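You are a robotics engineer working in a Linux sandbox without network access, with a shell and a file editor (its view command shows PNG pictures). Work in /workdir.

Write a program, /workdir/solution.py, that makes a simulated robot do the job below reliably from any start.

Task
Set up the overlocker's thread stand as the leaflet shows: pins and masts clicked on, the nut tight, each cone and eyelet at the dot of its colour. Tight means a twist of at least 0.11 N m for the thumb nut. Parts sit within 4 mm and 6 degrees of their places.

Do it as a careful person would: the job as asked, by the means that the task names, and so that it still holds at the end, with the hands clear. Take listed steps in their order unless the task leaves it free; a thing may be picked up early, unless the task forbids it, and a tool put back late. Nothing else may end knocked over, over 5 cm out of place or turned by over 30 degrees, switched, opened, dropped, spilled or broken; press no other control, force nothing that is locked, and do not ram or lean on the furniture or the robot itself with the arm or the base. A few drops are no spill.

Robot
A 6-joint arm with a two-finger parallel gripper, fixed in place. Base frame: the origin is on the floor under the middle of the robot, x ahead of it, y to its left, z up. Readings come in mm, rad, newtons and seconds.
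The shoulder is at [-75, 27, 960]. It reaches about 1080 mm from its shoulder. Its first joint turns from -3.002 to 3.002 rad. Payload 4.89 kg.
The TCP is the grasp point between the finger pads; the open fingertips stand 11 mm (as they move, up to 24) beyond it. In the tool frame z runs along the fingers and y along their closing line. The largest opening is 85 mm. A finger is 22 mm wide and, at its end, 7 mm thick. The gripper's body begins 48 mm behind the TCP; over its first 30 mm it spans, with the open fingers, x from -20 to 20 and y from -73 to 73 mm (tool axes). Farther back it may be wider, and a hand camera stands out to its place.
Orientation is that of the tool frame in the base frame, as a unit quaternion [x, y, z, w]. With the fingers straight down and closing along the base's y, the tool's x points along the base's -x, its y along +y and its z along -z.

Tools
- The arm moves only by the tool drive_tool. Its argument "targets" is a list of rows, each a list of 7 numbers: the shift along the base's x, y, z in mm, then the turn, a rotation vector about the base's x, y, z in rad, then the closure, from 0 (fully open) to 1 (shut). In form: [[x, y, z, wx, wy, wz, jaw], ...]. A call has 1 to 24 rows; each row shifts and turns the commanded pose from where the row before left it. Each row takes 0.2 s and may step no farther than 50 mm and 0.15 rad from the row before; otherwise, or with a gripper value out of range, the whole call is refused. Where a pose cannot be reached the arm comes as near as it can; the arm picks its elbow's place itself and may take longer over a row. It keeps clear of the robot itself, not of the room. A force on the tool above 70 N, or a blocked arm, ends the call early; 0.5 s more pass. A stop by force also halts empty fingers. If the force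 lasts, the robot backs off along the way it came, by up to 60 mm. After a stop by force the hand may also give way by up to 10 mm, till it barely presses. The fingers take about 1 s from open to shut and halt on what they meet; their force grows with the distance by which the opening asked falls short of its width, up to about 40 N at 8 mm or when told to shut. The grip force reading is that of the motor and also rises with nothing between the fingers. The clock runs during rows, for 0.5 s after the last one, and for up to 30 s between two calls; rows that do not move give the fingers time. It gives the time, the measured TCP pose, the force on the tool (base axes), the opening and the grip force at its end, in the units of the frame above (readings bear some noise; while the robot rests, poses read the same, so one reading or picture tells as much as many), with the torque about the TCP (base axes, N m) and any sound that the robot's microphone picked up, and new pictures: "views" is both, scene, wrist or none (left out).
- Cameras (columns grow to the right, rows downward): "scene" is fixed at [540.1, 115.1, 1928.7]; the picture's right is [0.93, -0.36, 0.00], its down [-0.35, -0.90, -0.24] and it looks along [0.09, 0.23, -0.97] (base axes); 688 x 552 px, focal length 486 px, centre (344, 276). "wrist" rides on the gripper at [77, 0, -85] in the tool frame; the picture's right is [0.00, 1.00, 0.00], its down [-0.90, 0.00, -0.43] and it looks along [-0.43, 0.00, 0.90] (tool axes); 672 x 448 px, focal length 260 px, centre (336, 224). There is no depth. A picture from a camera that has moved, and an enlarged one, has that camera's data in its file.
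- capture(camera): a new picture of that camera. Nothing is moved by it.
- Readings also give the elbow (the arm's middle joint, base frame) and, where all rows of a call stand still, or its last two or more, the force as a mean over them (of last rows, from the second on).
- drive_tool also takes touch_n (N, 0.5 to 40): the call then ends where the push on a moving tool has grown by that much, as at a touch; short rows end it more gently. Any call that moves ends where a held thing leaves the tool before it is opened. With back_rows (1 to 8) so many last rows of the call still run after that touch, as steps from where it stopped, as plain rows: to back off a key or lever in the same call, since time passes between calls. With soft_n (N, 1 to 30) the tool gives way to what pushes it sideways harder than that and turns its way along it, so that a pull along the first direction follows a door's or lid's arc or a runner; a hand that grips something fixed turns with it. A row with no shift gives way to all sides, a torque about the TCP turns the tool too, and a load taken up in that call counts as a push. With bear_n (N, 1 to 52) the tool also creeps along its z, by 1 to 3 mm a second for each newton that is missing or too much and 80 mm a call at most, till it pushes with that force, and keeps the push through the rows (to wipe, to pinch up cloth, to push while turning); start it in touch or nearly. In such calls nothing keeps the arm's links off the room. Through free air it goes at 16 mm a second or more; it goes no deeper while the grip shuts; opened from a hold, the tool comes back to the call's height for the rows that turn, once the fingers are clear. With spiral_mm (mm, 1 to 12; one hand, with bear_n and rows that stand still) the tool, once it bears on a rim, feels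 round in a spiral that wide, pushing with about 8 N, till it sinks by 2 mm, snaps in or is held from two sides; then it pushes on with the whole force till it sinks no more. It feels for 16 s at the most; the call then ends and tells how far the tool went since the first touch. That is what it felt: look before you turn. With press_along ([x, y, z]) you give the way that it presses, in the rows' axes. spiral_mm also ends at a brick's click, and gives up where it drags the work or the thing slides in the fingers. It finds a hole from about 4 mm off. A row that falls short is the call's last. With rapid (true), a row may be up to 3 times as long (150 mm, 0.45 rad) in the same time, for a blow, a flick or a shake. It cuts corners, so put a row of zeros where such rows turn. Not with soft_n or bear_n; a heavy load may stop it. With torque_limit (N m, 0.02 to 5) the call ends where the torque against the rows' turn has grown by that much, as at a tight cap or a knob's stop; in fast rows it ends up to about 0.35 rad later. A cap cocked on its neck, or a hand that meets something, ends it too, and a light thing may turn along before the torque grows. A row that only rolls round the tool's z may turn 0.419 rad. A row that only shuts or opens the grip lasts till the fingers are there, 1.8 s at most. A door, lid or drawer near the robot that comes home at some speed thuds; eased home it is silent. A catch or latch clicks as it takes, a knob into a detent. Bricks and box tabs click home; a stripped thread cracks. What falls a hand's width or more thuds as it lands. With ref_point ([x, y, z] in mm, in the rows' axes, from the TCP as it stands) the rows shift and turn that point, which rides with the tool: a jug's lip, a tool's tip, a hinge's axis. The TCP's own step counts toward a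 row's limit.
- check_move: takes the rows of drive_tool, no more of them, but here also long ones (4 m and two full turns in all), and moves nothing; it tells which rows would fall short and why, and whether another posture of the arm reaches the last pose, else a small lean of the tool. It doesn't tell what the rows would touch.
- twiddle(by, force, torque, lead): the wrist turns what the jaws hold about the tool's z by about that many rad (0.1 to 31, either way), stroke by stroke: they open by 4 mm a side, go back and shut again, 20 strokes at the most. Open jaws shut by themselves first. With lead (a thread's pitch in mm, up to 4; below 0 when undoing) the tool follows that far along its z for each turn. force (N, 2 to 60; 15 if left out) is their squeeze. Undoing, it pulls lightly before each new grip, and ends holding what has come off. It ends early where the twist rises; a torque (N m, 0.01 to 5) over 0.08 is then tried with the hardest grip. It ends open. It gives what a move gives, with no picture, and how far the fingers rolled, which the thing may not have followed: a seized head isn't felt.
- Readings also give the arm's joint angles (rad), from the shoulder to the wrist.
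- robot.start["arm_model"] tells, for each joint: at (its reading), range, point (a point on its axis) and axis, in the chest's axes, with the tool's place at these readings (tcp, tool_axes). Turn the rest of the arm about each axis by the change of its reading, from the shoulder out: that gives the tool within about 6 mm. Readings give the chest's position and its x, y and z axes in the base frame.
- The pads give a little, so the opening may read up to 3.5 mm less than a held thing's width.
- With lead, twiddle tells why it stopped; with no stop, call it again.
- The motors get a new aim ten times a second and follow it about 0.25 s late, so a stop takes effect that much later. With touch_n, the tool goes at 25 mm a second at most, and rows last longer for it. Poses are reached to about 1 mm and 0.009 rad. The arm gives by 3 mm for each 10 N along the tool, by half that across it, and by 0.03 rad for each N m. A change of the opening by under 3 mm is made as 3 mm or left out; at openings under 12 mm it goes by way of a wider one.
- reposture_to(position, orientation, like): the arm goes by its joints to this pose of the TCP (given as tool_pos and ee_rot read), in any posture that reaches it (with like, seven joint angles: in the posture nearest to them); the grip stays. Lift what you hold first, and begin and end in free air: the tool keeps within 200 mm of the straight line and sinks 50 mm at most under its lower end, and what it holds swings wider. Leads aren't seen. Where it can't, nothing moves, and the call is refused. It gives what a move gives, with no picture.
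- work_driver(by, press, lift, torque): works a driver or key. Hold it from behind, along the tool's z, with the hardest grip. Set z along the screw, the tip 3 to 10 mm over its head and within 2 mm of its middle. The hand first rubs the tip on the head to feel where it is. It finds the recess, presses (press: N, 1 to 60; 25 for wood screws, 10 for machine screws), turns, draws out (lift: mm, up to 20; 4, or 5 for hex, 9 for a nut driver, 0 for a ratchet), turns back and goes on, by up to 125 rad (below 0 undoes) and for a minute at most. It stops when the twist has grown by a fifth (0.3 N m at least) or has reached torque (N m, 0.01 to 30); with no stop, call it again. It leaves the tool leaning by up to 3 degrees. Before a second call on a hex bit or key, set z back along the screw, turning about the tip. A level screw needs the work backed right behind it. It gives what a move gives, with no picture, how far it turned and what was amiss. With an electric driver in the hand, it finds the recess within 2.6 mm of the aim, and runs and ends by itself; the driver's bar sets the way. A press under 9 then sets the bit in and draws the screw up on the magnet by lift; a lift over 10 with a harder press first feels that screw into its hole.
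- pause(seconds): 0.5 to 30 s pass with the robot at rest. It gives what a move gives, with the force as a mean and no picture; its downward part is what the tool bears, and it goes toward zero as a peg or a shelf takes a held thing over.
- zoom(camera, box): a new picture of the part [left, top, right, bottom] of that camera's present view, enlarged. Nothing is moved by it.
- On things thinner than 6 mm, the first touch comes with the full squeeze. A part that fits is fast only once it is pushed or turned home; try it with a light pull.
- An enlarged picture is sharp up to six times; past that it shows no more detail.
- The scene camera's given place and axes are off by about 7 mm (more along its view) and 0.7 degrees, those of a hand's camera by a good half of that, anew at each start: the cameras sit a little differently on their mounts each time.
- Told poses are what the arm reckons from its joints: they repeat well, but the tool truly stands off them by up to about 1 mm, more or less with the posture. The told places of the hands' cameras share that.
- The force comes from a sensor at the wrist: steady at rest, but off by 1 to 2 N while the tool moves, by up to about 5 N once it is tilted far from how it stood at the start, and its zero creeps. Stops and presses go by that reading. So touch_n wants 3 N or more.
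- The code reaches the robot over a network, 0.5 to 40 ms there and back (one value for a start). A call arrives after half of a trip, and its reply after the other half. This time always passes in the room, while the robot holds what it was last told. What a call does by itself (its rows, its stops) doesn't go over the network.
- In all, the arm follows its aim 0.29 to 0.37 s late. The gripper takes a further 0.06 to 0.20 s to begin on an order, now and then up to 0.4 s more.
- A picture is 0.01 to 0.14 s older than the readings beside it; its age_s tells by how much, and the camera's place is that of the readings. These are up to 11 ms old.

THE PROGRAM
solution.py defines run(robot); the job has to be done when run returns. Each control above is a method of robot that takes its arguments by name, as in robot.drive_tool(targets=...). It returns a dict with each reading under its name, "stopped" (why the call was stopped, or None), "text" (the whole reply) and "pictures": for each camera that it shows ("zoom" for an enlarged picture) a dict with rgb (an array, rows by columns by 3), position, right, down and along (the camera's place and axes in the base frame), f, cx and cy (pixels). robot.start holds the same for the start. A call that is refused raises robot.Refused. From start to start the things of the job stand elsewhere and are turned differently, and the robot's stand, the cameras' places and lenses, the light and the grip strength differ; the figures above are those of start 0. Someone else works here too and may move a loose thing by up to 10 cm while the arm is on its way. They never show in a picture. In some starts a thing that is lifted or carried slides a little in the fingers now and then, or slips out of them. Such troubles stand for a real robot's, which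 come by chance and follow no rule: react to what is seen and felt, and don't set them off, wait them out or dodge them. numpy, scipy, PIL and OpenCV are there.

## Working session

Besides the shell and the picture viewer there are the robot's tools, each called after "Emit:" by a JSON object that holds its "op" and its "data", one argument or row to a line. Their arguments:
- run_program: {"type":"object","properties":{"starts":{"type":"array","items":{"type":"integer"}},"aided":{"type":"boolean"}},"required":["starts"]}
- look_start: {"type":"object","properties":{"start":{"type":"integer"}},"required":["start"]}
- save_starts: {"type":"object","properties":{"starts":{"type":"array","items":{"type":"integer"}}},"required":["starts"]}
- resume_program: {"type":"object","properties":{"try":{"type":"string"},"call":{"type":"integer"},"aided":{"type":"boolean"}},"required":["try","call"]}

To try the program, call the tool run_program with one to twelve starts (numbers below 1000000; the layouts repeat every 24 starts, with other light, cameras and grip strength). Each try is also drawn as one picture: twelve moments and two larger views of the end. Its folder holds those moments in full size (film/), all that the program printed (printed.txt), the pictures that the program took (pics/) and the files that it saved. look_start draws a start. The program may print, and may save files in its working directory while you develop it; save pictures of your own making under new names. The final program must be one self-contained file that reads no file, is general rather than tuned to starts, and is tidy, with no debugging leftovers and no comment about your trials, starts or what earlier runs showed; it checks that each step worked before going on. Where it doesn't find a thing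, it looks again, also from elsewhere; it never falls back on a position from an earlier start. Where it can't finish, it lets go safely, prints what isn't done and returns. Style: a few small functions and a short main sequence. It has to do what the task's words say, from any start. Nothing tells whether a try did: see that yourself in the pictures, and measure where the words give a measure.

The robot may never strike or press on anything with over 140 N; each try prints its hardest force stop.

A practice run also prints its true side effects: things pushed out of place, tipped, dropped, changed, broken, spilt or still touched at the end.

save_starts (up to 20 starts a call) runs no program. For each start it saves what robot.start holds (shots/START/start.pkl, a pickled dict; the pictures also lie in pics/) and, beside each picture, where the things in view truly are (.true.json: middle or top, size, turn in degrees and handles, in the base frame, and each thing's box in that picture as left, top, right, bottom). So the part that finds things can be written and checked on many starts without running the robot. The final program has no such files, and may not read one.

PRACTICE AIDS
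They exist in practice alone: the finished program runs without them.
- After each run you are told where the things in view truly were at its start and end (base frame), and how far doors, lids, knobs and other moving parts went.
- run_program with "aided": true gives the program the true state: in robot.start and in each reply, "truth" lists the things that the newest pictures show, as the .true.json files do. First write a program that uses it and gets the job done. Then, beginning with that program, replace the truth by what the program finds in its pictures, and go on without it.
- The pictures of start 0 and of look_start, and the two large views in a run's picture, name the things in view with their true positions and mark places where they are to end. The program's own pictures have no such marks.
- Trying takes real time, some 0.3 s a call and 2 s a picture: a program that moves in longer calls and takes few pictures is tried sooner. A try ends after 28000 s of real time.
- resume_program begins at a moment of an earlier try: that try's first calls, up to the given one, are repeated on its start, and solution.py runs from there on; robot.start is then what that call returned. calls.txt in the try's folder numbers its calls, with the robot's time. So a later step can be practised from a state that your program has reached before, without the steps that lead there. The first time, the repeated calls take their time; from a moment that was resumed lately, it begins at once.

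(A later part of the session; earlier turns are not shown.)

```bash
cd /workdir && cat src/c_room.py src/e_arm.py
```

```text
# ---------------------------------------------------------------- the room

MAP_CELLS, MAP_CELL = 1000, 3.0   # of the map round the robot: cells along a side, and their size
LOW_CLUTTER, HIGH_CLUTTER, LEAFLET_SLOPE = 80.0, 300.0, 1.5


def map_places(level):
    cells = np.dstack(np.indices((MAP_CELLS, MAP_CELLS))[::-1])
    return np.dstack([(cells - MAP_CELLS / 2) * MAP_CELL, np.full(cells.shape[:2], level)])


def map_cells(places):
    return places[..., :2] / MAP_CELL + MAP_CELLS / 2


def clutter_round(top, border, places):
    """Points on whatever borders the table's top but its front edge.

    All of it is taken to be tall, except that it rises from its foremost point no faster than the leaning leaflet.
    """
    def behind_top(feet):
        ahead = feet + np.arange(10, 600, 10)[:, None, None] * unit((SHOULDER - feet) * [1, 1, 0])
        return feet[sample(top, map_cells(ahead)).sum(0) > 6]

    whole = np.zeros_like(top)
    fill(whole, border)
    rim = behind_top(places[border[::4, 1], border[::4, 0]])
    feet = np.r_[rim, behind_top(places[::6, ::6][(whole > top)[::6, ::6]])]
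    insets = sample(cv2.distanceTransform(whole, cv2.DIST_L2, 5), map_cells(feet)[None])[0] * MAP_CELL
    heights = np.minimum(LOW_CLUTTER + LEAFLET_SLOPE * (insets.max() - insets), HIGH_CLUTTER)
    walls = np.linspace(rim, rim + heights[:len(rim), None] * UP, 12, endpoint=False)
    return np.r_[walls.reshape(-1, 3), feet + heights[:, None] * UP]


class Room:
    """What is known of the table and of the things on it."""

    def __init__(self, scene):
        self.level = USUAL_TABLE_HEIGHT
        aim = scene.cast(scene.pose[:3, 3] + scene.pose[:3, 2], self.level)
        self.centre = (SHOULDER + EASY_REACH * unit((aim - SHOULDER) * [1, 1, 0])) * [1, 1, 0] + self.level * UP
        self.wood = {}              # the table's colour to each camera
        self.scene_fix = None       # from the fixed camera's told pose to its true one; None if it is of no use
        self.bare = np.zeros((MAP_CELLS, MAP_CELLS), np.uint8)   # where the table's top has been seen
        self.clutter = self.spots = np.zeros((0, 3))
        self.insets = np.zeros(0)   # how far each spot is from the table's edge
        self.mishaps = []           # the tool's pose at each setback in the work on the present seat
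        self.base = Thing(BASE)
        self.things = [Thing(seat.part) for step in LEAFLET for seat in step]

    @property
    def heading(self):
        return np.arctan2(*(self.centre - SHOULDER)[1::-1])

    @property
    def known(self):
        return [thing for thing in [self.base] + self.things if thing.pose is not None]

    @property
    def loose(self):
        return [thing for thing in self.things if thing.pose is not None and not thing.seat]

    @property
    def lost(self):
        return [thing for thing in self.things if thing.pose is None]

    @property
    def open_seats(self):
        """The open seats of the leaflet's first unfinished step, the farthest from the shoulder first."""
        filled = [thing.seat for thing in self.things]
        seats = next(filter(None, ([seat for seat in step if seat not in filled] for step in LEAFLET)), [])
        outward = (self.base.pose[:3, 3] - SHOULDER) @ self.base.pose[:3, 0]
        return sorted(seats, key=lambda seat: -seat.place[0] * outward)

    @property
    def post(self):
        """The pose of the foot of the base's post."""
        return self.base.pose @ frame([0, POST_Y, PLATE])

    def seat_pose(self, seat):
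        return self.base.pose @ frame(seat.place)

    def is_topmost(self, thing):
        """Tells if no later part has been put on over a seated one."""
        later = self.things[self.things.index(thing) + 1:]
        return not any(other.seat and other.part is not thing.part and other.seat.place[:2] == thing.seat.place[:2]
                       for other in later)

    def is_astray(self, thing):
        """Tells if a loose thing is anywhere but at rest on the bare table."""
        points = thing.points
        return (self.off_plate(points).min() < 8 or abs(points[:, 2].min() - self.level) > 1.5
                or abs(thing.slant - thing.tilt) > 1)

    def move_base(self, pose):
        self.base.pose = pose
        for thing in self.things:
            if thing.seat:
                thing.pose = self.seat_pose(thing.seat)

    def off_plate(self, points):
        """How far these points are from the base's plate, seen from above."""
        local = (points - self.base.pose[:3, 3]) @ self.base.pose[:3, :2]
        return norm(np.maximum(abs(local) - BASE.boxes[0, 1, :2], 0))

    def level_at(self, point):
        return self.level + PLATE * (self.off_plate(point) == 0)

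    def inset(self, places):
        """How far these places are from the table's edge."""
        distance, nearest = cKDTree(self.spots[:, :2]).query(places[..., :2])
        return self.insets[nearest] - distance

    def peril(self, places):
        """How bad a fall from these places would be; a thing should end neither on the stand nor off the table."""
        height = np.maximum(places[..., 2] - self.level, 0)
        scatter = 40 + 0.7 * height
        to_edge = np.minimum(self.inset(places), FARTHEST - norm((places - SHOULDER)[..., :2]))
        return height / 50 + 4 * np.exp(-self.off_plate(places) / scatter) + 8 * np.exp(-to_edge / scatter)

    def mishaps_at(self, tool):
        """How many setbacks there have been with the tool in about this pose, or over it."""
        return sum(norm(between(tool, mishap) / [40, 40, 200, 0.6, 0.6, 0.6]) < 1 for mishap in self.mishaps)

    def note_wood(self, views):
        """Takes the table's colour from what one camera's views show round its middle."""
        span = np.arange(-250, 251, 10)
        places, samples = self.centre + np.stack(np.meshgrid(span, span, [0]), -1)[:, :, 0], []
        for view in views:
            pixels = view.project(places)
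            samples.append(sample(colour_features(view.rgb, 2), pixels)[view.shows(pixels)])
        self.wood[views[0].camera] = np.median(np.concatenate(samples), 0)

    def ground(self, view):
        bounds = self.centre - 1000, self.centre + 1000
        if len(self.spots):
            bounds = self.spots.min(0) - 350, self.spots.max(0) + 350
        return Ground(view, self.level, bounds, self.wood[view.camera])

    def base_in(self, grounds):
        """The base's pose as the best of some pictures shows it, or None."""
        found = [(ground.match(BASE, pose, 2)[0], pose, ground)
                 for ground in grounds for pose in ground.search(BASE, lambda point: self.level)]
        score, pose, ground = max(found, key=lambda t: t[0], default=(0, None, None))
        print(f"   base in {np.sort([t[0] for t in found])[::-1][:6]}")  #DEV
        return locate(ground.view, BASE, pose, pose, [4, 4, 0, 0, 0, 0.03])[0] if score > RECOGNISED else None

    def track_base(self, ground):
        """Keeps the base's pose where the picture bears it out, else looks for it anew."""
        score, pose = ground.follow(BASE, self.base.pose, 3)
        if score < RECOGNISED - 0.1 or norm(apply(pose, BASE.points) - self.base.points).max() > 7:
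            pose = self.base_in([ground])
            if pose is not None:
                self.move_base(pose)

    def track(self, ground):
        """Brings the things that a picture shows up to date, and takes them out of it."""
        if ground.share_seen(self.base) > 0.8:
            self.track_base(ground)
        for thing in sorted(self.known, key=lambda thing: (thing is not self.base, -thing.points[:, 2].max())):
            if thing in self.loose and not self.is_astray(thing):
                self.update(ground, thing)
            if thing.pose is not None:
                ground.explain(thing)

    def update(self, ground, thing):
        """Follows a loose thing that has shifted, and counts it as lost where the table shows in its place."""
        bare = ground.share_bare(thing)
        score, pose = ground.follow(thing.part, thing.pose, 6) if ground.share_seen(thing) > 0.85 else (GONE, None)
        print(f"   follow {thing.part.name} {score:.2f} bare {bare:.2f}") if score < .6 and score != GONE or bare > .4 else 0  #DEV
        if score > RECOGNISED:
            if norm(apply(pose, thing.part.points) - thing.points).max() * ground.view.scale(thing.middle) > 1.5:
                thing.pose = pose
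        elif bare > (0.15 if score < GONE else 0.55):
            thing.lose()

    def recognise(self, grounds):
        """Tracks the known things in some pictures, and looks in them for lost ones that are at rest."""
        for ground in grounds:
            self.track(ground)
        for kinds, ground in product((CONES.values(), [BAR, HOLDER], [MAST, EXTENSION, NUT], [PIN]), grounds):
            found = [Thing(part, pose) for part in kinds if any(thing.part is part for thing in self.lost)
                     for pose in ground.search(part, self.level_at)]
            for guess in sorted(found, key=lambda guess: -verdict(grounds, guess) - guess.part.radius / 400):
                thing = next((thing for thing in self.lost if thing.part is guess.part), None)
                if thing and verdict(grounds, guess) > RECOGNISED:
                    thing.pose = guess.pose
                    print(f"   found {thing.part.name} {verdict(grounds, guess):.2f} {thing.middle} {thing.slant:.0f} {TRUTH(thing)}")  #DEV
                    for other in grounds:
                        other.explain(thing)

    def seek(self, grounds, target):
        """Looks in several pictures at once for lost things round a point, however they may lie."""
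        span, heights = np.arange(-300, 300, 5), np.arange(self.level + 8, max(target[2] + 30, self.level + 130), 8)
        places = np.stack(np.meshgrid(target[0] + span, target[1] + span, heights), -1).reshape(-1, len(heights), 3)
        places = places[cKDTree(self.spots[:, :2]).query(places[:, 0, :2])[0] < 80]
        for thing in sorted(self.lost, key=lambda thing: -thing.part.radius):
            best = RECOGNISED - 0.1 * thing.elusive
            for place in sightings(grounds, thing.part.anchor, places):
                pose = fit_any_way(grounds, thing.part, place)
                support = np.sort([ground.support(Thing(thing.part, pose)) for ground in grounds])[-3:].mean()
                print(f"      fit {thing.part.name} {support:.2f} {pose[:3, 3]}")  #DEV
                if support > best:
                    best, thing.pose = support, pose
                if best > BEYOND_DOUBT:
                    break
            if thing.pose is not None:
                print(f"   sought {thing.part.name} {best:.2f} {thing.middle} slant {thing.slant:.0f} {TRUTH(thing)}")  #DEV
                self.settle(thing)
                print(f"   settled {thing.middle} slant {thing.slant:.0f} astray {self.is_astray(thing)} seat {bool(thing.seat)} {TRUTH(thing)}")  #DEV
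                for ground in grounds:
                    ground.explain(thing)

    def settle(self, thing):
        """Rounds a measured pose off to one of rest, or to an open seat that the thing has slid on to by itself."""
        pivot, error = frame(thing.middle), (thing.tilt - thing.slant) * DEG
        pose = pivot @ turn(unit(cross(UP, thing.pose[:3, 2])), error) @ inv(pivot) @ thing.pose
        if norm(apply(pose, thing.part.points) - thing.points).max() < 4:
            thing.pose = pose
        height = (thing.points[:, 2] - self.level_at(thing.points)).min()
        if abs(height) < 5:
            thing.pose = raised(thing.pose, -height)
        for seat in self.open_seats:
            slides_on = seat.part is thing.part and (seat.part is HOLDER or seat.covered)
            if slides_on and thing.slant < 1 and norm((self.seat_pose(seat) - thing.pose)[:3, 3]) < 5:
                thing.seat, thing.pose = seat, self.seat_pose(seat)

    def map_table(self, grounds):
        """Notes the free spots of the table, and the clutter round them."""
        places = map_places(self.level)
        under = np.zeros_like(self.bare)
        for ground in grounds:
            self.bare |= sample(np.uint8(ground.wood), ground.cells(places))
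        for thing in self.known:
            fill(under, map_cells(thing.points))
        self.bare |= grown(under, 12 / MAP_CELL)
        top, border = largest_patch(largest_patch(self.bare, 6 / MAP_CELL)[0], 30 / MAP_CELL)
        self.clutter = clutter_round(top, border, places)
        insets = cv2.distanceTransform(top, cv2.DIST_L2, 5)[::7, ::7] * MAP_CELL
        self.spots, self.insets = places[::7, ::7][insets > 75], insets[insets > 75]
        self.centre = self.spots.mean(0)


# ---------------------------------------------------------------- the arm

STILL = [np.zeros(6)]
GIVE = 0.38   # mm that the arm yields for each N


def rolls(angle, rate):
    """Rows that turn an upright tool clockwise, by no more than rate each."""
    count = int(abs(angle) / rate) + 1
    return [np.r_[0, 0, 0, -angle / count * UP]] * count


class Arm:
    """The robot's controls, in terms of poses."""

    def __init__(self, robot):
        self.robot, self.reading = robot, robot.start
        self.opening = FULL_OPENING   # as asked for
        self.mount = np.eye(4)        # from the hand camera's told pose to its true one
        self.unclicked = False        # a part has been heard to pop off
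        self.stopped, self.sounds = None, ""

    @property
    def pose(self):
        return frame(self.reading["tool_pos"], Rotation.from_quat(self.reading["ee_rot"]).as_matrix())

    @property
    def joints(self):
        return np.delete(self.reading["joint angles"], 2)

    @property
    def width(self):
        return max(self.reading["gripper_width"], 0)

    def call(self, control, **arguments):
        self.reading = getattr(self.robot, control)(**arguments)
        heard = str(self.reading.get("heard", ""))
        self.sounds, self.unclicked = self.sounds + heard, self.unclicked or "pop" in heard
        self.stopped = self.reading["stopped"] or ("out of reach" if "out of reach" in self.reading["text"] else None)
        return self.stopped

    def drive(self, rows, **options):
        """Runs rows of shifts and turns; returns why they were stopped, if they were."""
        targets = [[*map(float, row), 1 - self.opening / FULL_OPENING] for row in rows]
        for first in range(0, len(targets), 24):
            stopped = self.call("drive_tool", targets=targets[first:first + 24], **options)
            if stopped:
                return stopped
        return None

    def move(self, *poses, **options):
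        """Goes through poses in straight lines; returns why it was stopped, if it was."""
        rows = []
        for step in (between(a, b) for a, b in pairwise([self.pose, *poses])):
            count = int(max(norm(step[:3]) / 49, norm(step[3:]) / 0.148)) + 1
            rows += [step / count] * count
        return self.drive(rows + STILL * ("touch_n" not in options), **options)

    def follow(self, path, strides):
        """Goes along a path of joint angles, in rows of about the given lengths."""
        poses = [self.pose]
        tools = skeleton(path)[-1]
        for (pose, after), stride in zip(pairwise(tools), strides):
            step = between(poses[-1], after)
            if norm(step[:3]) > stride or norm(step[3:]) > stride / 325:
                poses.append(pose)
        if self.move(*poses[1:], tools[-1]):
            raise Setback(f"the arm stopped short ({self.stopped})")
        if abs(self.joints - path[-1]).max() > 0.25:
            raise Setback("the arm did not get where it was sent")

    def settle(self, goal):
        """Moves to a pose and takes out what it can of the error that remains."""
        for _ in range(3):
            if self.move(goal):
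                raise Setback(f"the arm stopped short ({self.stopped})")
            if norm(between(self.pose, goal) * [1, 1, 0.3, 70, 70, 70]) < 0.7:
                return

    def press(self, force, **options):
        """Pushes straight down with a force, then eases off again."""
        before = self.reading
        self.drive(STILL * 6, bear_n=force, press_along=[0, 0, -1], **options)
        print(f"      bear {self.reading['tool_pos']} {self.reading['ft_force']} {self.reading['ft_torque']} {self.stopped}")  #DEV
        self.ease(before)

    def ease(self, before):
        """Takes off the push that has built up since an earlier reading."""
        push = max(self.reading["ft_force"][2] - before["ft_force"][2], 0)
        self.drive([np.r_[GIVE * push * UP, 0, 0, 0]] + STILL)

    def grip(self, opening):
        self.opening = float(np.clip(opening, 0, FULL_OPENING))
        self.drive(STILL * 3)

    def hand_view(self):
        """A picture from the hand, and the tool's pose as it was taken."""
        view = View.of(self.robot.capture(camera="wrist"), "wrist")
        tool = view.pose @ inv(CAMERA)
        view.pose = view.pose @ self.mount
        return view.without(apply(tool, box_corners(hand_boxes(self.width)))), tool

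    def scene_view(self, fix, sharp):
        """A picture from the fixed camera; a sharp one is pieced together from four enlargements."""
        view = View.of(self.robot.capture(camera="scene"), "scene")
        if sharp:
            height, width = view.hidden.shape
            rgb = np.float32(cv2.resize(view.rgb, None, fx=2, fy=2))
            for x, y in product((0, width // 2), (0, height // 2)):
                tile = self.robot.zoom(camera="scene", box=[x, y, x + width // 2, y + height // 2])
                tile = cv2.resize(tile["pictures"]["zoom"]["rgb"], (width, height))
                window = rgb[2 * y:2 * y + height, 2 * x:2 * x + width]
                window[:] = tile * (blurred(window, 8) + 4) / (blurred(tile, 8) + 4)
            view = View(rgb, np.zeros(rgb.shape[:2], np.uint8), view.pose, 2 * view.f, 2 * view.centre + 0.5, "scene")
        view.pose = fix @ view.pose
        *limbs, tool = skeleton(self.joints)
        ends = [SHOULDER, *limbs, tool[:3, 3] - 100 * tool[:3, 2]]
        cube = box_corners(np.array([[[-55] * 3, [55] * 3]]))[0]
        hand = apply(tool, box_corners(hand_boxes(self.width) + [[-10], [10]]))
        return view.without([*hand, *(np.r_[a + cube, b + cube] for a, b in pairwise(ends))])
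```

```bash
cd /workdir && sed -n 1,330p src/f_job.py
```

```text
# ---------------------------------------------------------------- the job

THREAD, PITCH = 6.0, 1.0          # the length and pitch of the thread that the nut runs down
NUT_PRESS, NUT_TWIST = 16.0, 0.19  # N and N m; tight is 0.11 N m and over
OVERRUN = 4.0                      # how far past its seat a part is sent, so as to feel it
MOST_MOVES, MOST_SETBACKS = 16, 6  # for one seat; setbacks in a row
MOST_SEATINGS = 26                 # for the sixteen parts, some of which may have to go on again
STROKE = 2.75                      # the wrist's roll to either side


def dots_in(view, base):
    """The middles of the base's dots that a view shows whole: in the base's frame, and in pixels."""
    pose = locate(view, BASE, base, base, [12, 12, 10, 0, 0, 0.03])[0]
    found = []
    for mark in BASE.marks:
        _, normals, _, weights = matches = edge_matches(view, Part("dot", [], [mark]), pose, 3)
        if len(normals) > 15 and norm(normals.mean(0)) < 0.25:
            shift = np.linalg.lstsq(np.c_[normals * weights[:, None], weights], misfit(view, pose, matches))[0][:2]
            middle = mark.corners.mean(0)
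            found.append(np.r_[middle, view.project(apply(pose, middle))[0] - shift])
    return np.reshape(found, (-1, 5))


def fit_camera(views, base):
    """The hand camera's error on its mount and the base's pose, from views of the base's dots."""
    def unpack(values):
        return twist(values[:6]), frame(values[6:9]) @ base @ turn(UP, values[9])

    def errors(values):
        mount, pose = unpack(values)
        return np.concatenate([replace(view, pose=view.pose @ mount).project(apply(pose, seen[:, :3])) - seen[:, 3:]
                               for view, seen in zip(views, dots)])

    def residuals(values):
        return np.r_[errors(values).ravel(), values[:6] / [30, 30, 30, 0.06, 0.06, 0.06]]

    dots = [dots_in(view, base) for view in views]
    values = least_squares(residuals, np.zeros(10), x_scale="jac").x
    values = least_squares(residuals, values, loss="cauchy", f_scale=0.3, x_scale="jac").x
    print("   camera", values[:3], values[3:6] / DEG, "base", unpack(values)[1][:3, 3], np.sort(norm(errors(values)))[::-3])  #DEV
    if (norm(errors(values)) < 0.6).sum() < 15:
        raise Setback("the views of the base do not agree")
    return unpack(values)


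class Job:
    """The steps of the work, each with the check that it worked."""

    def __init__(self, robot):
        self.arm = Arm(robot)
        self.room = Room(View.of(robot.start, "scene"))
        self.has_bearings = False
        self.held = None        # the thing in the hand
        self.hold = None        # its pose in the tool frame
        self.held_width = 0.0
        self.tries_to_slide = 8

    # ------------------------------------------------------------ getting about

    @property
    def bulk(self):
        """The hand's opening and its load."""
        return (self.arm.width, (self.held.part, self.hold)) if self.held else (self.arm.opening, None)

    def travel_to_joints(self, joints, then=(), margin=0.0):
        """Goes to a posture, and then on along a given path; the less room there is, the slower."""
        arm, obstacles = self.arm, Obstacles(self.room, self.held)
        obstacles.level += margin
        opening, load = self.bulk
        path = np.array([*obstacles.route(arm.joints, joints, opening, load), *then])
        gaps = minimum_filter1d([obstacles.clearance(stop, opening, load=load) for stop in path], 9)
        arm.follow(path, np.clip(2 * gaps, 10, 32 if load else 48))

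    def travel(self, tool):
        joints = joints_for(tool)
        if np.isinf(posture_cost(joints)):
            raise Setback("a place is out of reach")
        self.travel_to_joints(joints)

    def park(self):
        """Folds the arm away, to one side of the table."""
        swivel = min(self.room.heading + 0.9, JOINT_HIGH[0])
        self.travel_to_joints(np.array([swivel, -0.08, 2.03, 1.95, np.pi / 2, 0]))

    def overviews(self):
        """Views from the hand as it swings high over the table, looking first to the left and then to the right."""
        room, views = self.room, []
        for side, swing in product((1, -1), (0.5, 0.05, -0.35)):
            over = frame([580, 0, room.level + 400 - SHOULDER[2]]) @ turn(UP, side * np.pi / 2) @ turn(EY, np.pi)
            joints = joints_for(frame(SHOULDER) @ turn(UP, room.heading + side * swing) @ over)
            self.travel_to_joints(np.clip(joints, JOINT_LOW, JOINT_HIGH))
            views.append(self.arm.hand_view()[0])
        return views

    def look_at(self, target):
        """Takes the hand's camera to a view of a point and returns that view."""
        poses = viewpoints(target, (0, 20, -20, 40, -40), (210, 260, 330))
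        joints, obstacles = joints_for(poses), Obstacles(self.room)
        costs = posture_cost(joints) + abs(joints - self.arm.joints) @ [0, 0, 0, 3, 3, 3]
        costs += norm((poses @ CAMERA)[:, :3, 3] - target) / 6
        _, k = cheapest(costs, lambda k: 0 if obstacles.clearance(joints[k], FULL_OPENING) > ROOMY - 1 else np.inf)
        if k is None:
            raise Setback("a place cannot be looked at")
        self.travel_to_joints(joints[k])
        return self.arm.hand_view()[0]

    def look_round(self, target, count):
        """Views of a point from as many sides as can be, keeping well above things that are not known."""
        poses = viewpoints(target, (0, 22, -22, 40, -40), (280, 330, 400))
        joints, obstacles = joints_for(poses), Obstacles(self.room)
        costs = posture_cost(joints) + 30 * (norm((poses @ CAMERA)[:, :3, 3] - target) > 350)
        fit = [k for k in np.argsort(costs)[:np.isfinite(costs).sum()]
               if poses[k, 2, 3] > self.room.level + 185 and obstacles.clearance(joints[k], FULL_OPENING) > ROOMY - 1]
        if len(fit) < count:
            raise Setback("a place cannot be looked at")
        fit, chosen, views = fit[:max(24, (costs[fit] < 19).sum())], fit[:1], []
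        traits = np.c_[unit((poses @ CAMERA)[:, :3, 3] - target), joints[:, 5] / 8]
        while len(chosen) < count:
            chosen.append(max(fit, key=lambda k: norm(traits[chosen] - traits[k]).min()))
        for k in chosen[:1] + sorted(chosen[1:], key=lambda k: joints[k, 5]):
            self.travel_to_joints(joints[k], margin=120)
            views.append(self.arm.hand_view()[0])
        return views

    # ------------------------------------------------------------ finding things

    def get_bearings(self):
        """Finds the base, sets the cameras right on it and measures the table's height; then finds the parts."""
        room, arm = self.room, self.arm
        arm.mount = np.eye(4)
        self.park()
        overviews = self.overviews()
        room.note_wood(overviews)
        grounds = [room.ground(view) for view in overviews]
        room.base.pose = room.base_in(grounds)
        room.map_table(grounds)
        if room.base.pose is None:
            raise Setback("the base is not in sight")
        grounds.clear()
        views = self.look_round(apply(room.base.pose, np.array([0, DOT_Y / 2, PLATE]))[0], 6)
        room.track_base(room.ground(views[0]))
        arm.mount, room.base.pose = fit_camera(views, room.base.pose)
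        room.level = room.base.pose[2, 3]
        views = self.set_scene_right() + [replace(view, pose=view.pose @ arm.mount) for view in overviews]
        LOOKED(self, views, room.centre, None)  #DEV
        grounds = [room.ground(view) for view in views]
        room.recognise(grounds)
        room.bare[:] = 0
        room.map_table(grounds)
        self.has_bearings = True

    def set_scene_right(self):
        """Sets the fixed camera right on the base, if it looks down steeply enough; returns its view, if so."""
        room = self.room
        room.scene_fix = None
        if View.of(self.arm.robot.start, "scene").pose[2, 2] > -0.8:
            return []
        self.park()
        view = self.arm.scene_view(np.eye(4), sharp=True)
        room.note_wood([view])
        seen = room.base_in([room.ground(view)])
        if seen is None or norm(between(seen, room.base.pose)) > 70:
            return []
        room.scene_fix = room.base.pose @ inv(seen)
        return [replace(view, pose=room.scene_fix @ view.pose)]

    def survey(self, by_hand=False):
        """Looks over the whole table, with the fixed camera or with the hand's."""
        room = self.room
        if by_hand or room.scene_fix is None:
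            views = self.overviews()
        else:
            self.park()
            views = [self.arm.scene_view(room.scene_fix, sharp=True)]
        grounds = [room.ground(view) for view in views]
        room.recognise(grounds)
        room.map_table(grounds)

    def confirm(self, thing):
        """Sees, from just over a thing, that neither it nor any other has been moved, and refines its pose."""
        room, lost, views = self.room, self.room.lost, [self.arm.hand_view()[0]]
        pose, score = self.sight(views[0], thing)
        if score < 0.3:
            raise Setback(f"the {thing.part.name} is not where it should be")
        pose = pose if score > BEYOND_DOUBT else thing.pose
        if room.scene_fix is not None and thing.setbacks < 3:
            views.insert(0, self.arm.scene_view(room.scene_fix, sharp=False))
        for view in views:
            room.track(room.ground(view))
            thing.pose = pose
        if room.lost != lost:
            raise Setback("something has been moved")

    def scrutinise(self, target, doubtful=None):
        """Looks from several sides at a point: for lost things, a doubtful one, and parts that left their seats."""
        room, views = self.room, self.look_round(target, 5)
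        LOOKED(self, views, target, doubtful)  #DEV
        if doubtful:
            doubtful.lose()
        grounds = [room.ground(view) for view in views]
        for ground in grounds:
            room.track(ground)
        room.seek(grounds, target)
        for thing in reversed(room.things):
            if thing.seat and room.is_topmost(thing):
                scores = [self.measure(view, thing, [5, 5, 0, 0, 0, 0])[1] for view in views
                          if self.unhidden(view, thing).shows(view.project(thing.points)).mean() > 0.7]
                print(f"      on seat {thing.part.name} {np.array(scores)}")  #DEV
                if len(scores) > 1 and np.mean(scores) < 0.35:
                    thing.lose()

    def search(self, part):
        """Looks for the lost things: from high up, where they were last, and then all over the table."""
        room = self.room
        self.survey(by_hand=True)
        places = [thing.trace for thing in room.lost if thing.trace is not None] + [room.base.middle]
        places += sorted(room.spots, key=lambda spot: norm(spot - places[0]))
        while room.lost and places:
            with suppress(Setback):
                self.scrutinise(places[0])
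            places = [place for place in places if norm(place - places[0]) > (280 if place[2] == room.level else 100)]
        for thing in room.lost:
            thing.elusive = True
        if not any(thing.part is part for thing in room.loose) and any(thing.part is part for thing in room.lost):
            raise Setback(f"no {part.name} is to be seen")

    def unhidden(self, view, thing):
        """A view without what stands in front of a thing."""
        depth = view.local(thing.middle)[2] + 10
        others = [other for other in self.room.known if other not in (thing, self.room.base)
                  and (thing.part is BASE or view.local(other.middle)[2] < depth)]
        return view.without([shape for other in others for shape in other.shapes])

    def measure(self, view, thing, spread):
        """Fits a thing's outline to a view; returns pose and score."""
        return locate(self.unhidden(view, thing), thing.part, thing.pose, frame(thing.middle), spread)

    def examine(self, thing):
        """Measures a loose thing from near by, and its neighbours with it; from several sides if one will not do."""
        room, in_doubt = self.room, self.room.is_astray(thing) or thing.setbacks > 2
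        for _ in range(3):
            if in_doubt:
                self.scrutinise(thing.middle, thing)
            if thing.pose is None:
                raise Setback(f"the {thing.part.name} is not where it was")
            if thing.seat or room.is_astray(thing):
                return
            expected, in_doubt = thing.middle, False
            view = self.look_at(expected)
            room.recognise([room.ground(view)])
            if thing.pose is not None and norm(thing.middle - expected) < 40:
                turns = thing.part.sides or not thing.upright
                pose, score = self.measure(view, thing, [4, 4, 0, 0, 0, 0.1 * bool(turns)])
                print(f"   examine {thing.part.name} {score:.2f} {thing.middle} moved {thing.middle - expected} {TRUTH(thing)}")  #DEV
                in_doubt = score < 0.5
                if not in_doubt:
                    thing.pose = pose
                    if thing.part is NUT:
                        thing.pose = right_way_round(view, thing)
                    return
        raise Setback(f"the {thing.part.name} cannot be made out")

    def sight(self, view, thing):
        """Like measure, but the score is nil unless the thing is where it was thought to be."""
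        pose, score = self.measure(view, thing, [6, 6, 0, 0, 0, 0])
        print(f"   confirm {thing.part.name} {score:.2f} {between(thing.pose, pose)[:2]} {TRUTH(thing)}")  #DEV
        return pose, score * (norm(between(thing.pose, pose)) < 4)

    def measure_base(self, view):
        pose, score = self.measure(view, self.room.base, [5, 5, 0, 0, 0, 0.03])
        print(f"   base {score:.2f} {between(self.room.base.pose, pose)[[0, 1, 5]] * [1, 1, 1 / DEG]}")  #DEV
        if score < 0.55:
            raise Setback("the base is not where it was")
        self.room.move_base(pose)

    def measure_hold(self, view, tool, pressed):
        """Sees how far the upright thing in the hand has slid between the fingers, unless they hide it.

        Its own weight only draws it down; once pressed on something, it may have slid sideways too.
        """
        part, expected = self.held.part, tool @ self.hold
        pose, score = locate(view, part, expected, tool if pressed else np.eye(4), [6 * pressed, 0, 14, 0, 0, 0])
        print(f"   hold {score:.2f} slide {pose[2, 3] - expected[2, 3]:.1f} {len(outline(view, part, expected)[0])} {(pose - expected)[:2, 3]}")  #DEV
        if score > 0.4:
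            self.hold = inv(tool) @ pose
        elif len(outline(view, part, expected)[0]) > LEAST_OUTLINE + 3:
            raise Setback(f"the {part.name} does not sit in the hand as it should")
        self.held.pose = tool @ self.hold

    # ------------------------------------------------------------ handling things

    def take(self, thing, move):
        """Grips a thing and lifts it off the table."""
        arm = self.arm
        arm.grip(move.width + move.askew + STRADDLE)
        self.travel(raised(move.pick, rise_over(move.pick, arm.opening, thing.points)))
        planned = thing.pose
        self.confirm(thing)
        pick = thing.pose @ inv(planned) @ move.pick
        self.close_on(pick, move.width, thing.part.name, move.askew)
        slip = between(pick, arm.pose)
        print(f"   grip {arm.width} slip {slip[:3]} {slip[3:] / DEG} force {arm.reading['ft_force']}")  #DEV
        slip = np.r_[slip[:3] @ pick[:3, :3], slip[3:] @ pick[:3, :3]] * [1, 0, 1, 0, 1, 0]
        self.held, self.hold, self.held_width = thing, inv(move.grasp @ twist(slip)), arm.width
        if self.lift():
            raise Setback(f"the {thing.part.name} did not come up")
        self.check_hold()

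    def close_on(self, tool, width, name, askew=0.0):
        """Comes down to a tool pose and shuts the fingers on what should be between them there."""
        arm = self.arm
        if arm.move(tool, touch_n=6) and arm.pose[2, 3] > tool[2, 3] + 2.5:
            raise Setback(f"the fingers met something on the way to the {name}")
        arm.grip(0)
        if not -4.5 < arm.width - width < 4.5 + askew:
            raise Setback(f"the fingers did not get the {name}")

    def lift(self, height=30):
        """Raises the hand by a height and on until it has room, but not into anything; returns why it was stopped."""
        leg, gaps = Obstacles(self.room, self.held).ray(self.arm.joints, UP, *self.bulk)
        tools = skeleton(leg)[-1]
        merit = np.minimum(gaps, 8) + np.minimum(tools[:, 2, 3] - tools[0, 2, 3] - height, 0)
        return self.arm.move(tools[merit.argmax()], touch_n=6)

    def still_holds(self):
        return self.held is not None and self.arm.width > self.held_width - 4

    def check_hold(self):
        if not self.still_holds():
            raise Setback(f"the {self.held.part.name} slipped out of the fingers")
```

```bash
cd /workdir && sed -n 331,660p src/f_job.py
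```

```text
    def let_go(self, way_out=None):
        """Opens the fingers and takes them up and away from the thing."""
        arm, thing = self.arm, self.held
        thing.pose, self.held = arm.pose @ self.hold, None
        arm.grip(arm.width + RELEASE)
        arm.move(raised(arm.pose, rise_over(arm.pose, arm.opening, thing.points)), touch_n=8)
        self.back_out(way_out)
        if Obstacles(self.room).clearance(arm.joints, FULL_OPENING) > 8:
            arm.grip(FULL_OPENING)

    def set_down(self, goal):
        """Puts the thing in the hand on the table."""
        arm, thing = self.arm, self.held
        tool = goal @ inv(self.hold)
        self.travel(raised(tool, 25))
        if not arm.move(raised(tool, -30), touch_n=3):
            raise Setback(f"the {thing.part.name} did not come down on the table")
        print(f"   down {between(tool, arm.pose)[:3]}")  #DEV
        self.check_hold()
        self.let_go()
        error = (thing.pose - goal)[:3, 3]
        thing.pose = frame(error * [1, 1, 0]) @ goal
        if error[2] > 8:
            thing.lose()

    def approach(self, seat, hover):
        """Carries the part to a tool pose over its seat; returns the path that leads back out from there, if any."""
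        if not seat.covered:
            return self.travel(hover)
        passages = list(Obstacles(self.room, self.held).passages(hover, entries_to(self.room, seat), *self.bulk))
        if not passages:
            raise Setback("the arm finds no clear way in")
        _, leg = max(passages, key=lambda passage: min(passage[0], 12))
        self.travel_to_joints(leg[0], then=leg)
        return leg[::-1]

    def back_out(self, path):
        if path is not None:
            self.arm.move(skeleton(path[0])[-1])
            self.arm.follow(path, np.full(len(path), 30))

    def put_on(self, seat, goal):
        """Brings the part in the hand home on its seat and lets go of it."""
        arm, room, thing, part = self.arm, self.room, self.held, seat.part
        offset = inv(room.seat_pose(seat)) @ goal
        drop = part.depth - offset[2, 3]
        way_out = self.approach(seat, raised(goal, drop + HOVER) @ inv(self.hold))
        for attempt in range(3):
            self.check_hold()
            view, tool = arm.hand_view()
            self.measure_hold(view, tool, pressed=attempt > 0)
            self.measure_base(view)
            home = room.seat_pose(seat) @ offset @ inv(self.hold)
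            arm.settle(raised(home, drop + 6))
            short = THREAD if part is NUT else OVERRUN if offset[2, 3] > 1 else 0
            if self.push_home(part, raised(home, short), attempt):
                thing.fast = part is not NUT or self.tighten(home)
                self.let_go(way_out)
                thing.seat, thing.pose = seat, room.seat_pose(seat)
                return self.check_seated(thing)
            self.check_hold()
            arm.move(raised(home, drop + HOVER))
        self.back_out(way_out)
        raise Setback(f"the {part.name} did not go home")

    def push_home(self, part, home, attempt):
        """Lowers the part and pushes it; tells if it is home. Later attempts push harder and feel for the hole."""
        def is_home():
            return "snap" in arm.sounds if part.clicks else arm.pose[2, 3] < home[2, 3] + 2.5

        arm = self.arm
        arm.sounds = ""
        for _ in range(3):
            arm.move(raised(home, -OVERRUN), touch_n=4)
            touch = arm.pose[2, 3]
            print(f"   touch {between(home, arm.pose)[:3]} {arm.reading['ft_force']} {arm.reading['ft_torque']}")  #DEV
            if self.still_holds() and (part.clicks or not is_home()):
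                on_rim = attempt and touch > home[2, 3] + part.depth / 4
                arm.press(part.push * (1 + attempt / 4), **{"spiral_mm": 4} if on_rim else {})
                print(f"   pressed {between(home, arm.pose)[:3]} {arm.reading['ft_force']} {arm.sounds}")  #DEV
            if is_home() or arm.pose[2, 3] > touch - 3 or not self.still_holds():
                break
        return self.still_holds() and is_home()

    def tighten(self, home):
        """Screws the nut down, stroke by stroke, until it is tight."""
        arm = self.arm
        left = 2 * np.pi * THREAD / PITCH
        for _ in range(14):
            start = arm.joints[5]
            if self.stroke(left - 2 * np.pi * 2 / PITCH):
                return left < np.pi * THREAD / PITCH
            left -= arm.joints[5] - start
            arm.grip(self.held_width + RELEASE)
            height = home[2, 3] + 4 + max(left, 0) * PITCH / (2 * np.pi)
            arm.move(frame([*home[:2, 3], height], arm.pose[:3, :3]))
            arm.drive(rolls(-STROKE - arm.joints[5], 0.4) + STILL)
            arm.settle(frame([*home[:2, 3], height], arm.pose[:3, :3]))
            arm.grip(0)
            if not self.still_holds():
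                break
        return False

    def stroke(self, free):
        """Turns the nut, fast for the first free rad, pressing so that the masts stay clicked; tells if it is tight."""
        arm = self.arm
        slack, start, twist_felt = arm.reading, arm.joints[5], 0.0
        arm.drive(STILL * 3, bear_n=NUT_PRESS)
        for _ in range(30):
            arm.drive(rolls(0.06, 0.03), bear_n=NUT_PRESS)
            twist_felt = arm.reading["ft_torque"][2] - slack["ft_torque"][2]
            ahead = STROKE - arm.joints[5]
            print(f"      roll {arm.joints[5]:.2f} z {arm.pose[2, 3]} twist {twist_felt:.2f} {arm.reading['ft_force']} {arm.width} {arm.sounds}")  #DEV
            if twist_felt > NUT_TWIST or ahead < 0.15:
                break
            if twist_felt < 0.06:
                rate = 0.35 if start + free > STROKE else 0.12
                arm.drive(rolls(ahead - 0.1, rate), bear_n=NUT_PRESS, torque_limit=0.07)
        arm.ease(slack)
        return twist_felt > NUT_TWIST

    def check_seated(self, thing):
        """Sees that a part has stayed on its seat; if not, it counts as lost."""
        view = self.look_at(thing.middle)
        self.measure_base(view)
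        if self.sight(view, thing)[1] < 0.5:
            self.scrutinise(thing.middle)
        if not thing.seat:
            raise Setback(f"the {thing.part.name} did not stay on its seat")
        self.room.recognise([self.room.ground(view)])

    # ------------------------------------------------------------ the leaflet's steps

    def advance(self, seat):
        """Makes one move toward filling a seat: puts its part on or in a better place, or clears the way."""
        def effort(thing):
            if room.is_astray(thing):
                return 400 * thing.setbacks - 1000
            move = plan(room, thing, seat)
            return 300 * thing.setbacks + (move.cost if move else 1000)

        room = self.room
        if self.arm.unclicked:
            return self.press_stacks()
        if any(not thing.elusive for thing in room.lost) or all(thing.part is not seat.part for thing in room.loose):
            return self.search(seat.part)
        if self.tries_to_slide and seat.part in (PIN, HOLDER, MAST) and overreach(room.base.pose) > 0:
            return self.draw_near()
        things = [thing for thing in room.loose if thing.part is seat.part or room.is_astray(thing)]
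        thing = min(things, key=effort) if len(things) > 1 else things[0]
        thing.setbacks += 1
        self.examine(thing)
        if thing.seat or not (thing.part is seat.part or room.is_astray(thing)):
            return
        move = plan(room, thing, seat)
        if not move:
            return self.make_room(thing)
        print(f"   plan {thing.part.name} cost {move.cost:.0f} w {move.width} askew {move.askew} up {move.goal[2, 2]:.0f} seat {bool(move.seat)} lean {np.degrees(np.arccos(-move.pick[2, 2] * .99999)):.0f}->{np.degrees(np.arccos(-(move.goal @ move.grasp)[2, 2] * .99999)):.0f} q {joints_for(move.pick)} -> {joints_for(move.goal @ move.grasp)}")  #DEV
        self.take(thing, move)
        if move.seat:
            self.put_on(move.seat, move.goal)
        else:
            self.set_down(move.goal)
        thing.setbacks, thing.elusive = 0, False

    def draw_near(self):
        """Slides the base a little toward the robot, so that the hand will reach all of the stand."""
        arm, room = self.arm, self.room
        self.tries_to_slide -= 1
        view = self.look_at(room.post[:3, 3])
        room.recognise([room.ground(view)])
        self.measure_base(view)
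        tool, shift = plan_slide(room)
        gaps = {thing: room.off_plate(thing.points - shift).min() for thing in room.loose}
        if tool is None or min(gaps.values()) < TIGHT:
            return self.clear_away(sorted(gaps, key=gaps.get)[:3])
        arm.grip(POST_WIDTH + STRADDLE)
        self.travel(raised(tool, 35))
        self.confirm(room.base)
        self.close_on(tool, POST_WIDTH, "post of the base")
        hold = inv(arm.pose) @ room.base.pose
        arm.move(frame(shift) @ arm.pose, touch_n=28)
        print(f"   slide {shift} {arm.stopped} {arm.reading['ft_force']} {arm.reading['ft_torque']}")  #DEV
        room.move_base(frame(((arm.pose @ hold - room.base.pose)[:3, 3]) * [1, 1, 0]) @ room.base.pose)
        arm.grip(POST_WIDTH + RELEASE)
        self.lift(40)
        arm.grip(FULL_OPENING)
        view = self.look_at(room.base.middle)
        room.track_base(room.ground(view))
        self.measure_base(view)
        print(f"   overreach {overreach(room.base.pose):.0f}")  #DEV

    def clear_away(self, things):
        """Moves the first of some things that can be taken to a free spot; tells if one was."""
        for thing in things:
            self.examine(thing)
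            move = plan_move(self.room, thing, free_spots(self.room, thing, thing.tilt))
            if move:
                self.take(thing, move)
                self.set_down(move.goal)
                return True
        return False

    def make_room(self, thing):
        """Moves the nearest neighbour away from a thing that cannot be taken, or else drags the thing itself."""
        room, near = self.room, cKDTree(thing.points)
        gaps = {other: near.query(other.points)[0].min() for other in room.loose if other is not thing}
        reach = 15 if room.is_astray(thing) else 90
        if self.clear_away(sorted((other for other in gaps if gaps[other] < reach), key=gaps.get)):
            return
        tool, shift = plan_drag(room, thing)
        print(f"   drag {thing.part.name} at {tool[:3, 3]} along {tool[:3, 2]} by {shift}")  #DEV
        self.touch(tool)
        self.arm.drive([np.r_[shift / 10, 0, 0, 0]] * 10, bear_n=4, press_along=[0, 0, -1])
        print(f"   dragged {self.arm.pose[:3, 3]} {self.arm.reading['ft_force']} {self.arm.stopped}")  #DEV
        thing.pose = frame(shift) @ thing.pose
        self.lift(50)
        self.arm.grip(FULL_OPENING)
        self.scrutinise(thing.middle, thing)

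    def touch(self, tool):
        """Brings the shut fingertips down on something that they should meet at a tool pose."""
        self.arm.grip(0)
        self.travel(raised(tool, 25))
        if not self.arm.move(raised(tool, -10), touch_n=3):
            raise Setback("the fingertips met nothing")

    def press_stacks(self):
        """Presses on the top of each pin and of the mast, so that what has popped off clicks on again."""
        room, arm = self.room, self.arm
        tops = {thing.seat.place[:2]: thing for thing in room.things if thing.seat and thing.part is not HOLDER}
        for thing in sorted(tops.values(), key=lambda thing: -thing.middle[2]):
            with suppress(Setback):
                if not thing.seat.covered:
                    self.touch(plan_touch(room, thing, apply(thing.pose, 2 * thing.part.middle), [(0 * UP, 0)])[0])
                    arm.press(MAST.push)
                    self.lift()
        arm.unclicked = False
        arm.grip(FULL_OPENING)
        self.scrutinise(room.base.middle)

    def put_aside(self):
        """Sets the thing in the hand down on a free spot, in any way that it will rest."""
        arm, room, thing = self.arm, self.room, self.held
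        self.lift()
        thing.pose = arm.pose @ self.hold
        obstacles = Obstacles(room, without=thing)
        for tilt in thing.part.rests:
            _, goal = best_goal(obstacles, thing.part, inv(self.hold), arm.width, free_spots(room, thing, tilt))
            if goal is not None:
                return self.set_down(goal)
        raise Setback(f"there is no place for the {thing.part.name}")

    def free_hand(self):
        """Gets the hand empty and up from the table."""
        arm = self.arm
        if self.still_holds():
            with suppress(Setback):
                return self.put_aside()
        if self.still_holds():
            arm.move(raised(arm.pose, self.room.level + 15 - arm.pose[2, 3]), touch_n=3)
            self.let_go()
        elif self.held:
            self.held.pose = arm.pose @ self.hold
            self.held.lose()
            self.held = None
        arm.grip(max(arm.width + RELEASE, arm.opening))
        self.lift(60)

    def recover(self, setbacks):
        """Frees the hand and takes stock, with a close look at the stand if the trouble was there or has come back."""
        place = self.arm.pose[:3, 3]
        self.free_hand()
        if self.has_bearings:
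            if setbacks > 1 or self.room.off_plate(place) < 80:
                with suppress(Setback):
                    self.scrutinise(self.room.base.middle)
            self.survey()

    def persist(self, action, is_done):
        """Repeats an action until its aim is reached, starting afresh after each setback; tells if it was."""
        setbacks = 0
        for _ in range(MOST_MOVES):
            if is_done() or setbacks == MOST_SETBACKS:
                break
            try:
                if setbacks:
                    self.recover(setbacks)
                    if is_done():
                        break
                CHECKPOINT(self)  #DEV
                action()
                setbacks = 0
            except (Setback, self.arm.robot.Refused) as setback:
                print(f"Setback: {setback}.")
                SETBACK(self)  #DEV
                self.room.mishaps.append(self.arm.pose)
                setbacks += 1
        self.room.mishaps.clear()
        return is_done()

    def fill(self, seat):
        """Works on a seat for as long as it is the next one; tells if the work may go on."""
        return self.persist(partial(self.advance, seat),
                            lambda: self.room.open_seats[:1] != [seat] and not self.arm.unclicked)

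    def withdraw(self):
        """Takes the arm, with its hand empty, away from the stand."""
        for _ in range(3):
            with suppress(Setback, self.arm.robot.Refused):
                if self.held:
                    self.free_hand()
                return self.park()
            self.lift(60)

    def report(self):
        undone = [f"{thing.part.name} not on" for thing in self.room.things if not thing.seat]
        undone += [f"{thing.part.name} not tight" for thing in self.room.things if thing.seat and not thing.fast]
        print(f"Not done: {', '.join(undone)}." if undone else "The thread stand is set up.")


def run(robot):
    job = Job(robot)
    if RESTORE(job) or job.persist(job.get_bearings, lambda: job.has_bearings):
        for _ in range(MOST_SEATINGS):
            if not job.room.open_seats or not job.fill(job.room.open_seats[0]):
                break
    job.withdraw()
    job.report()
```

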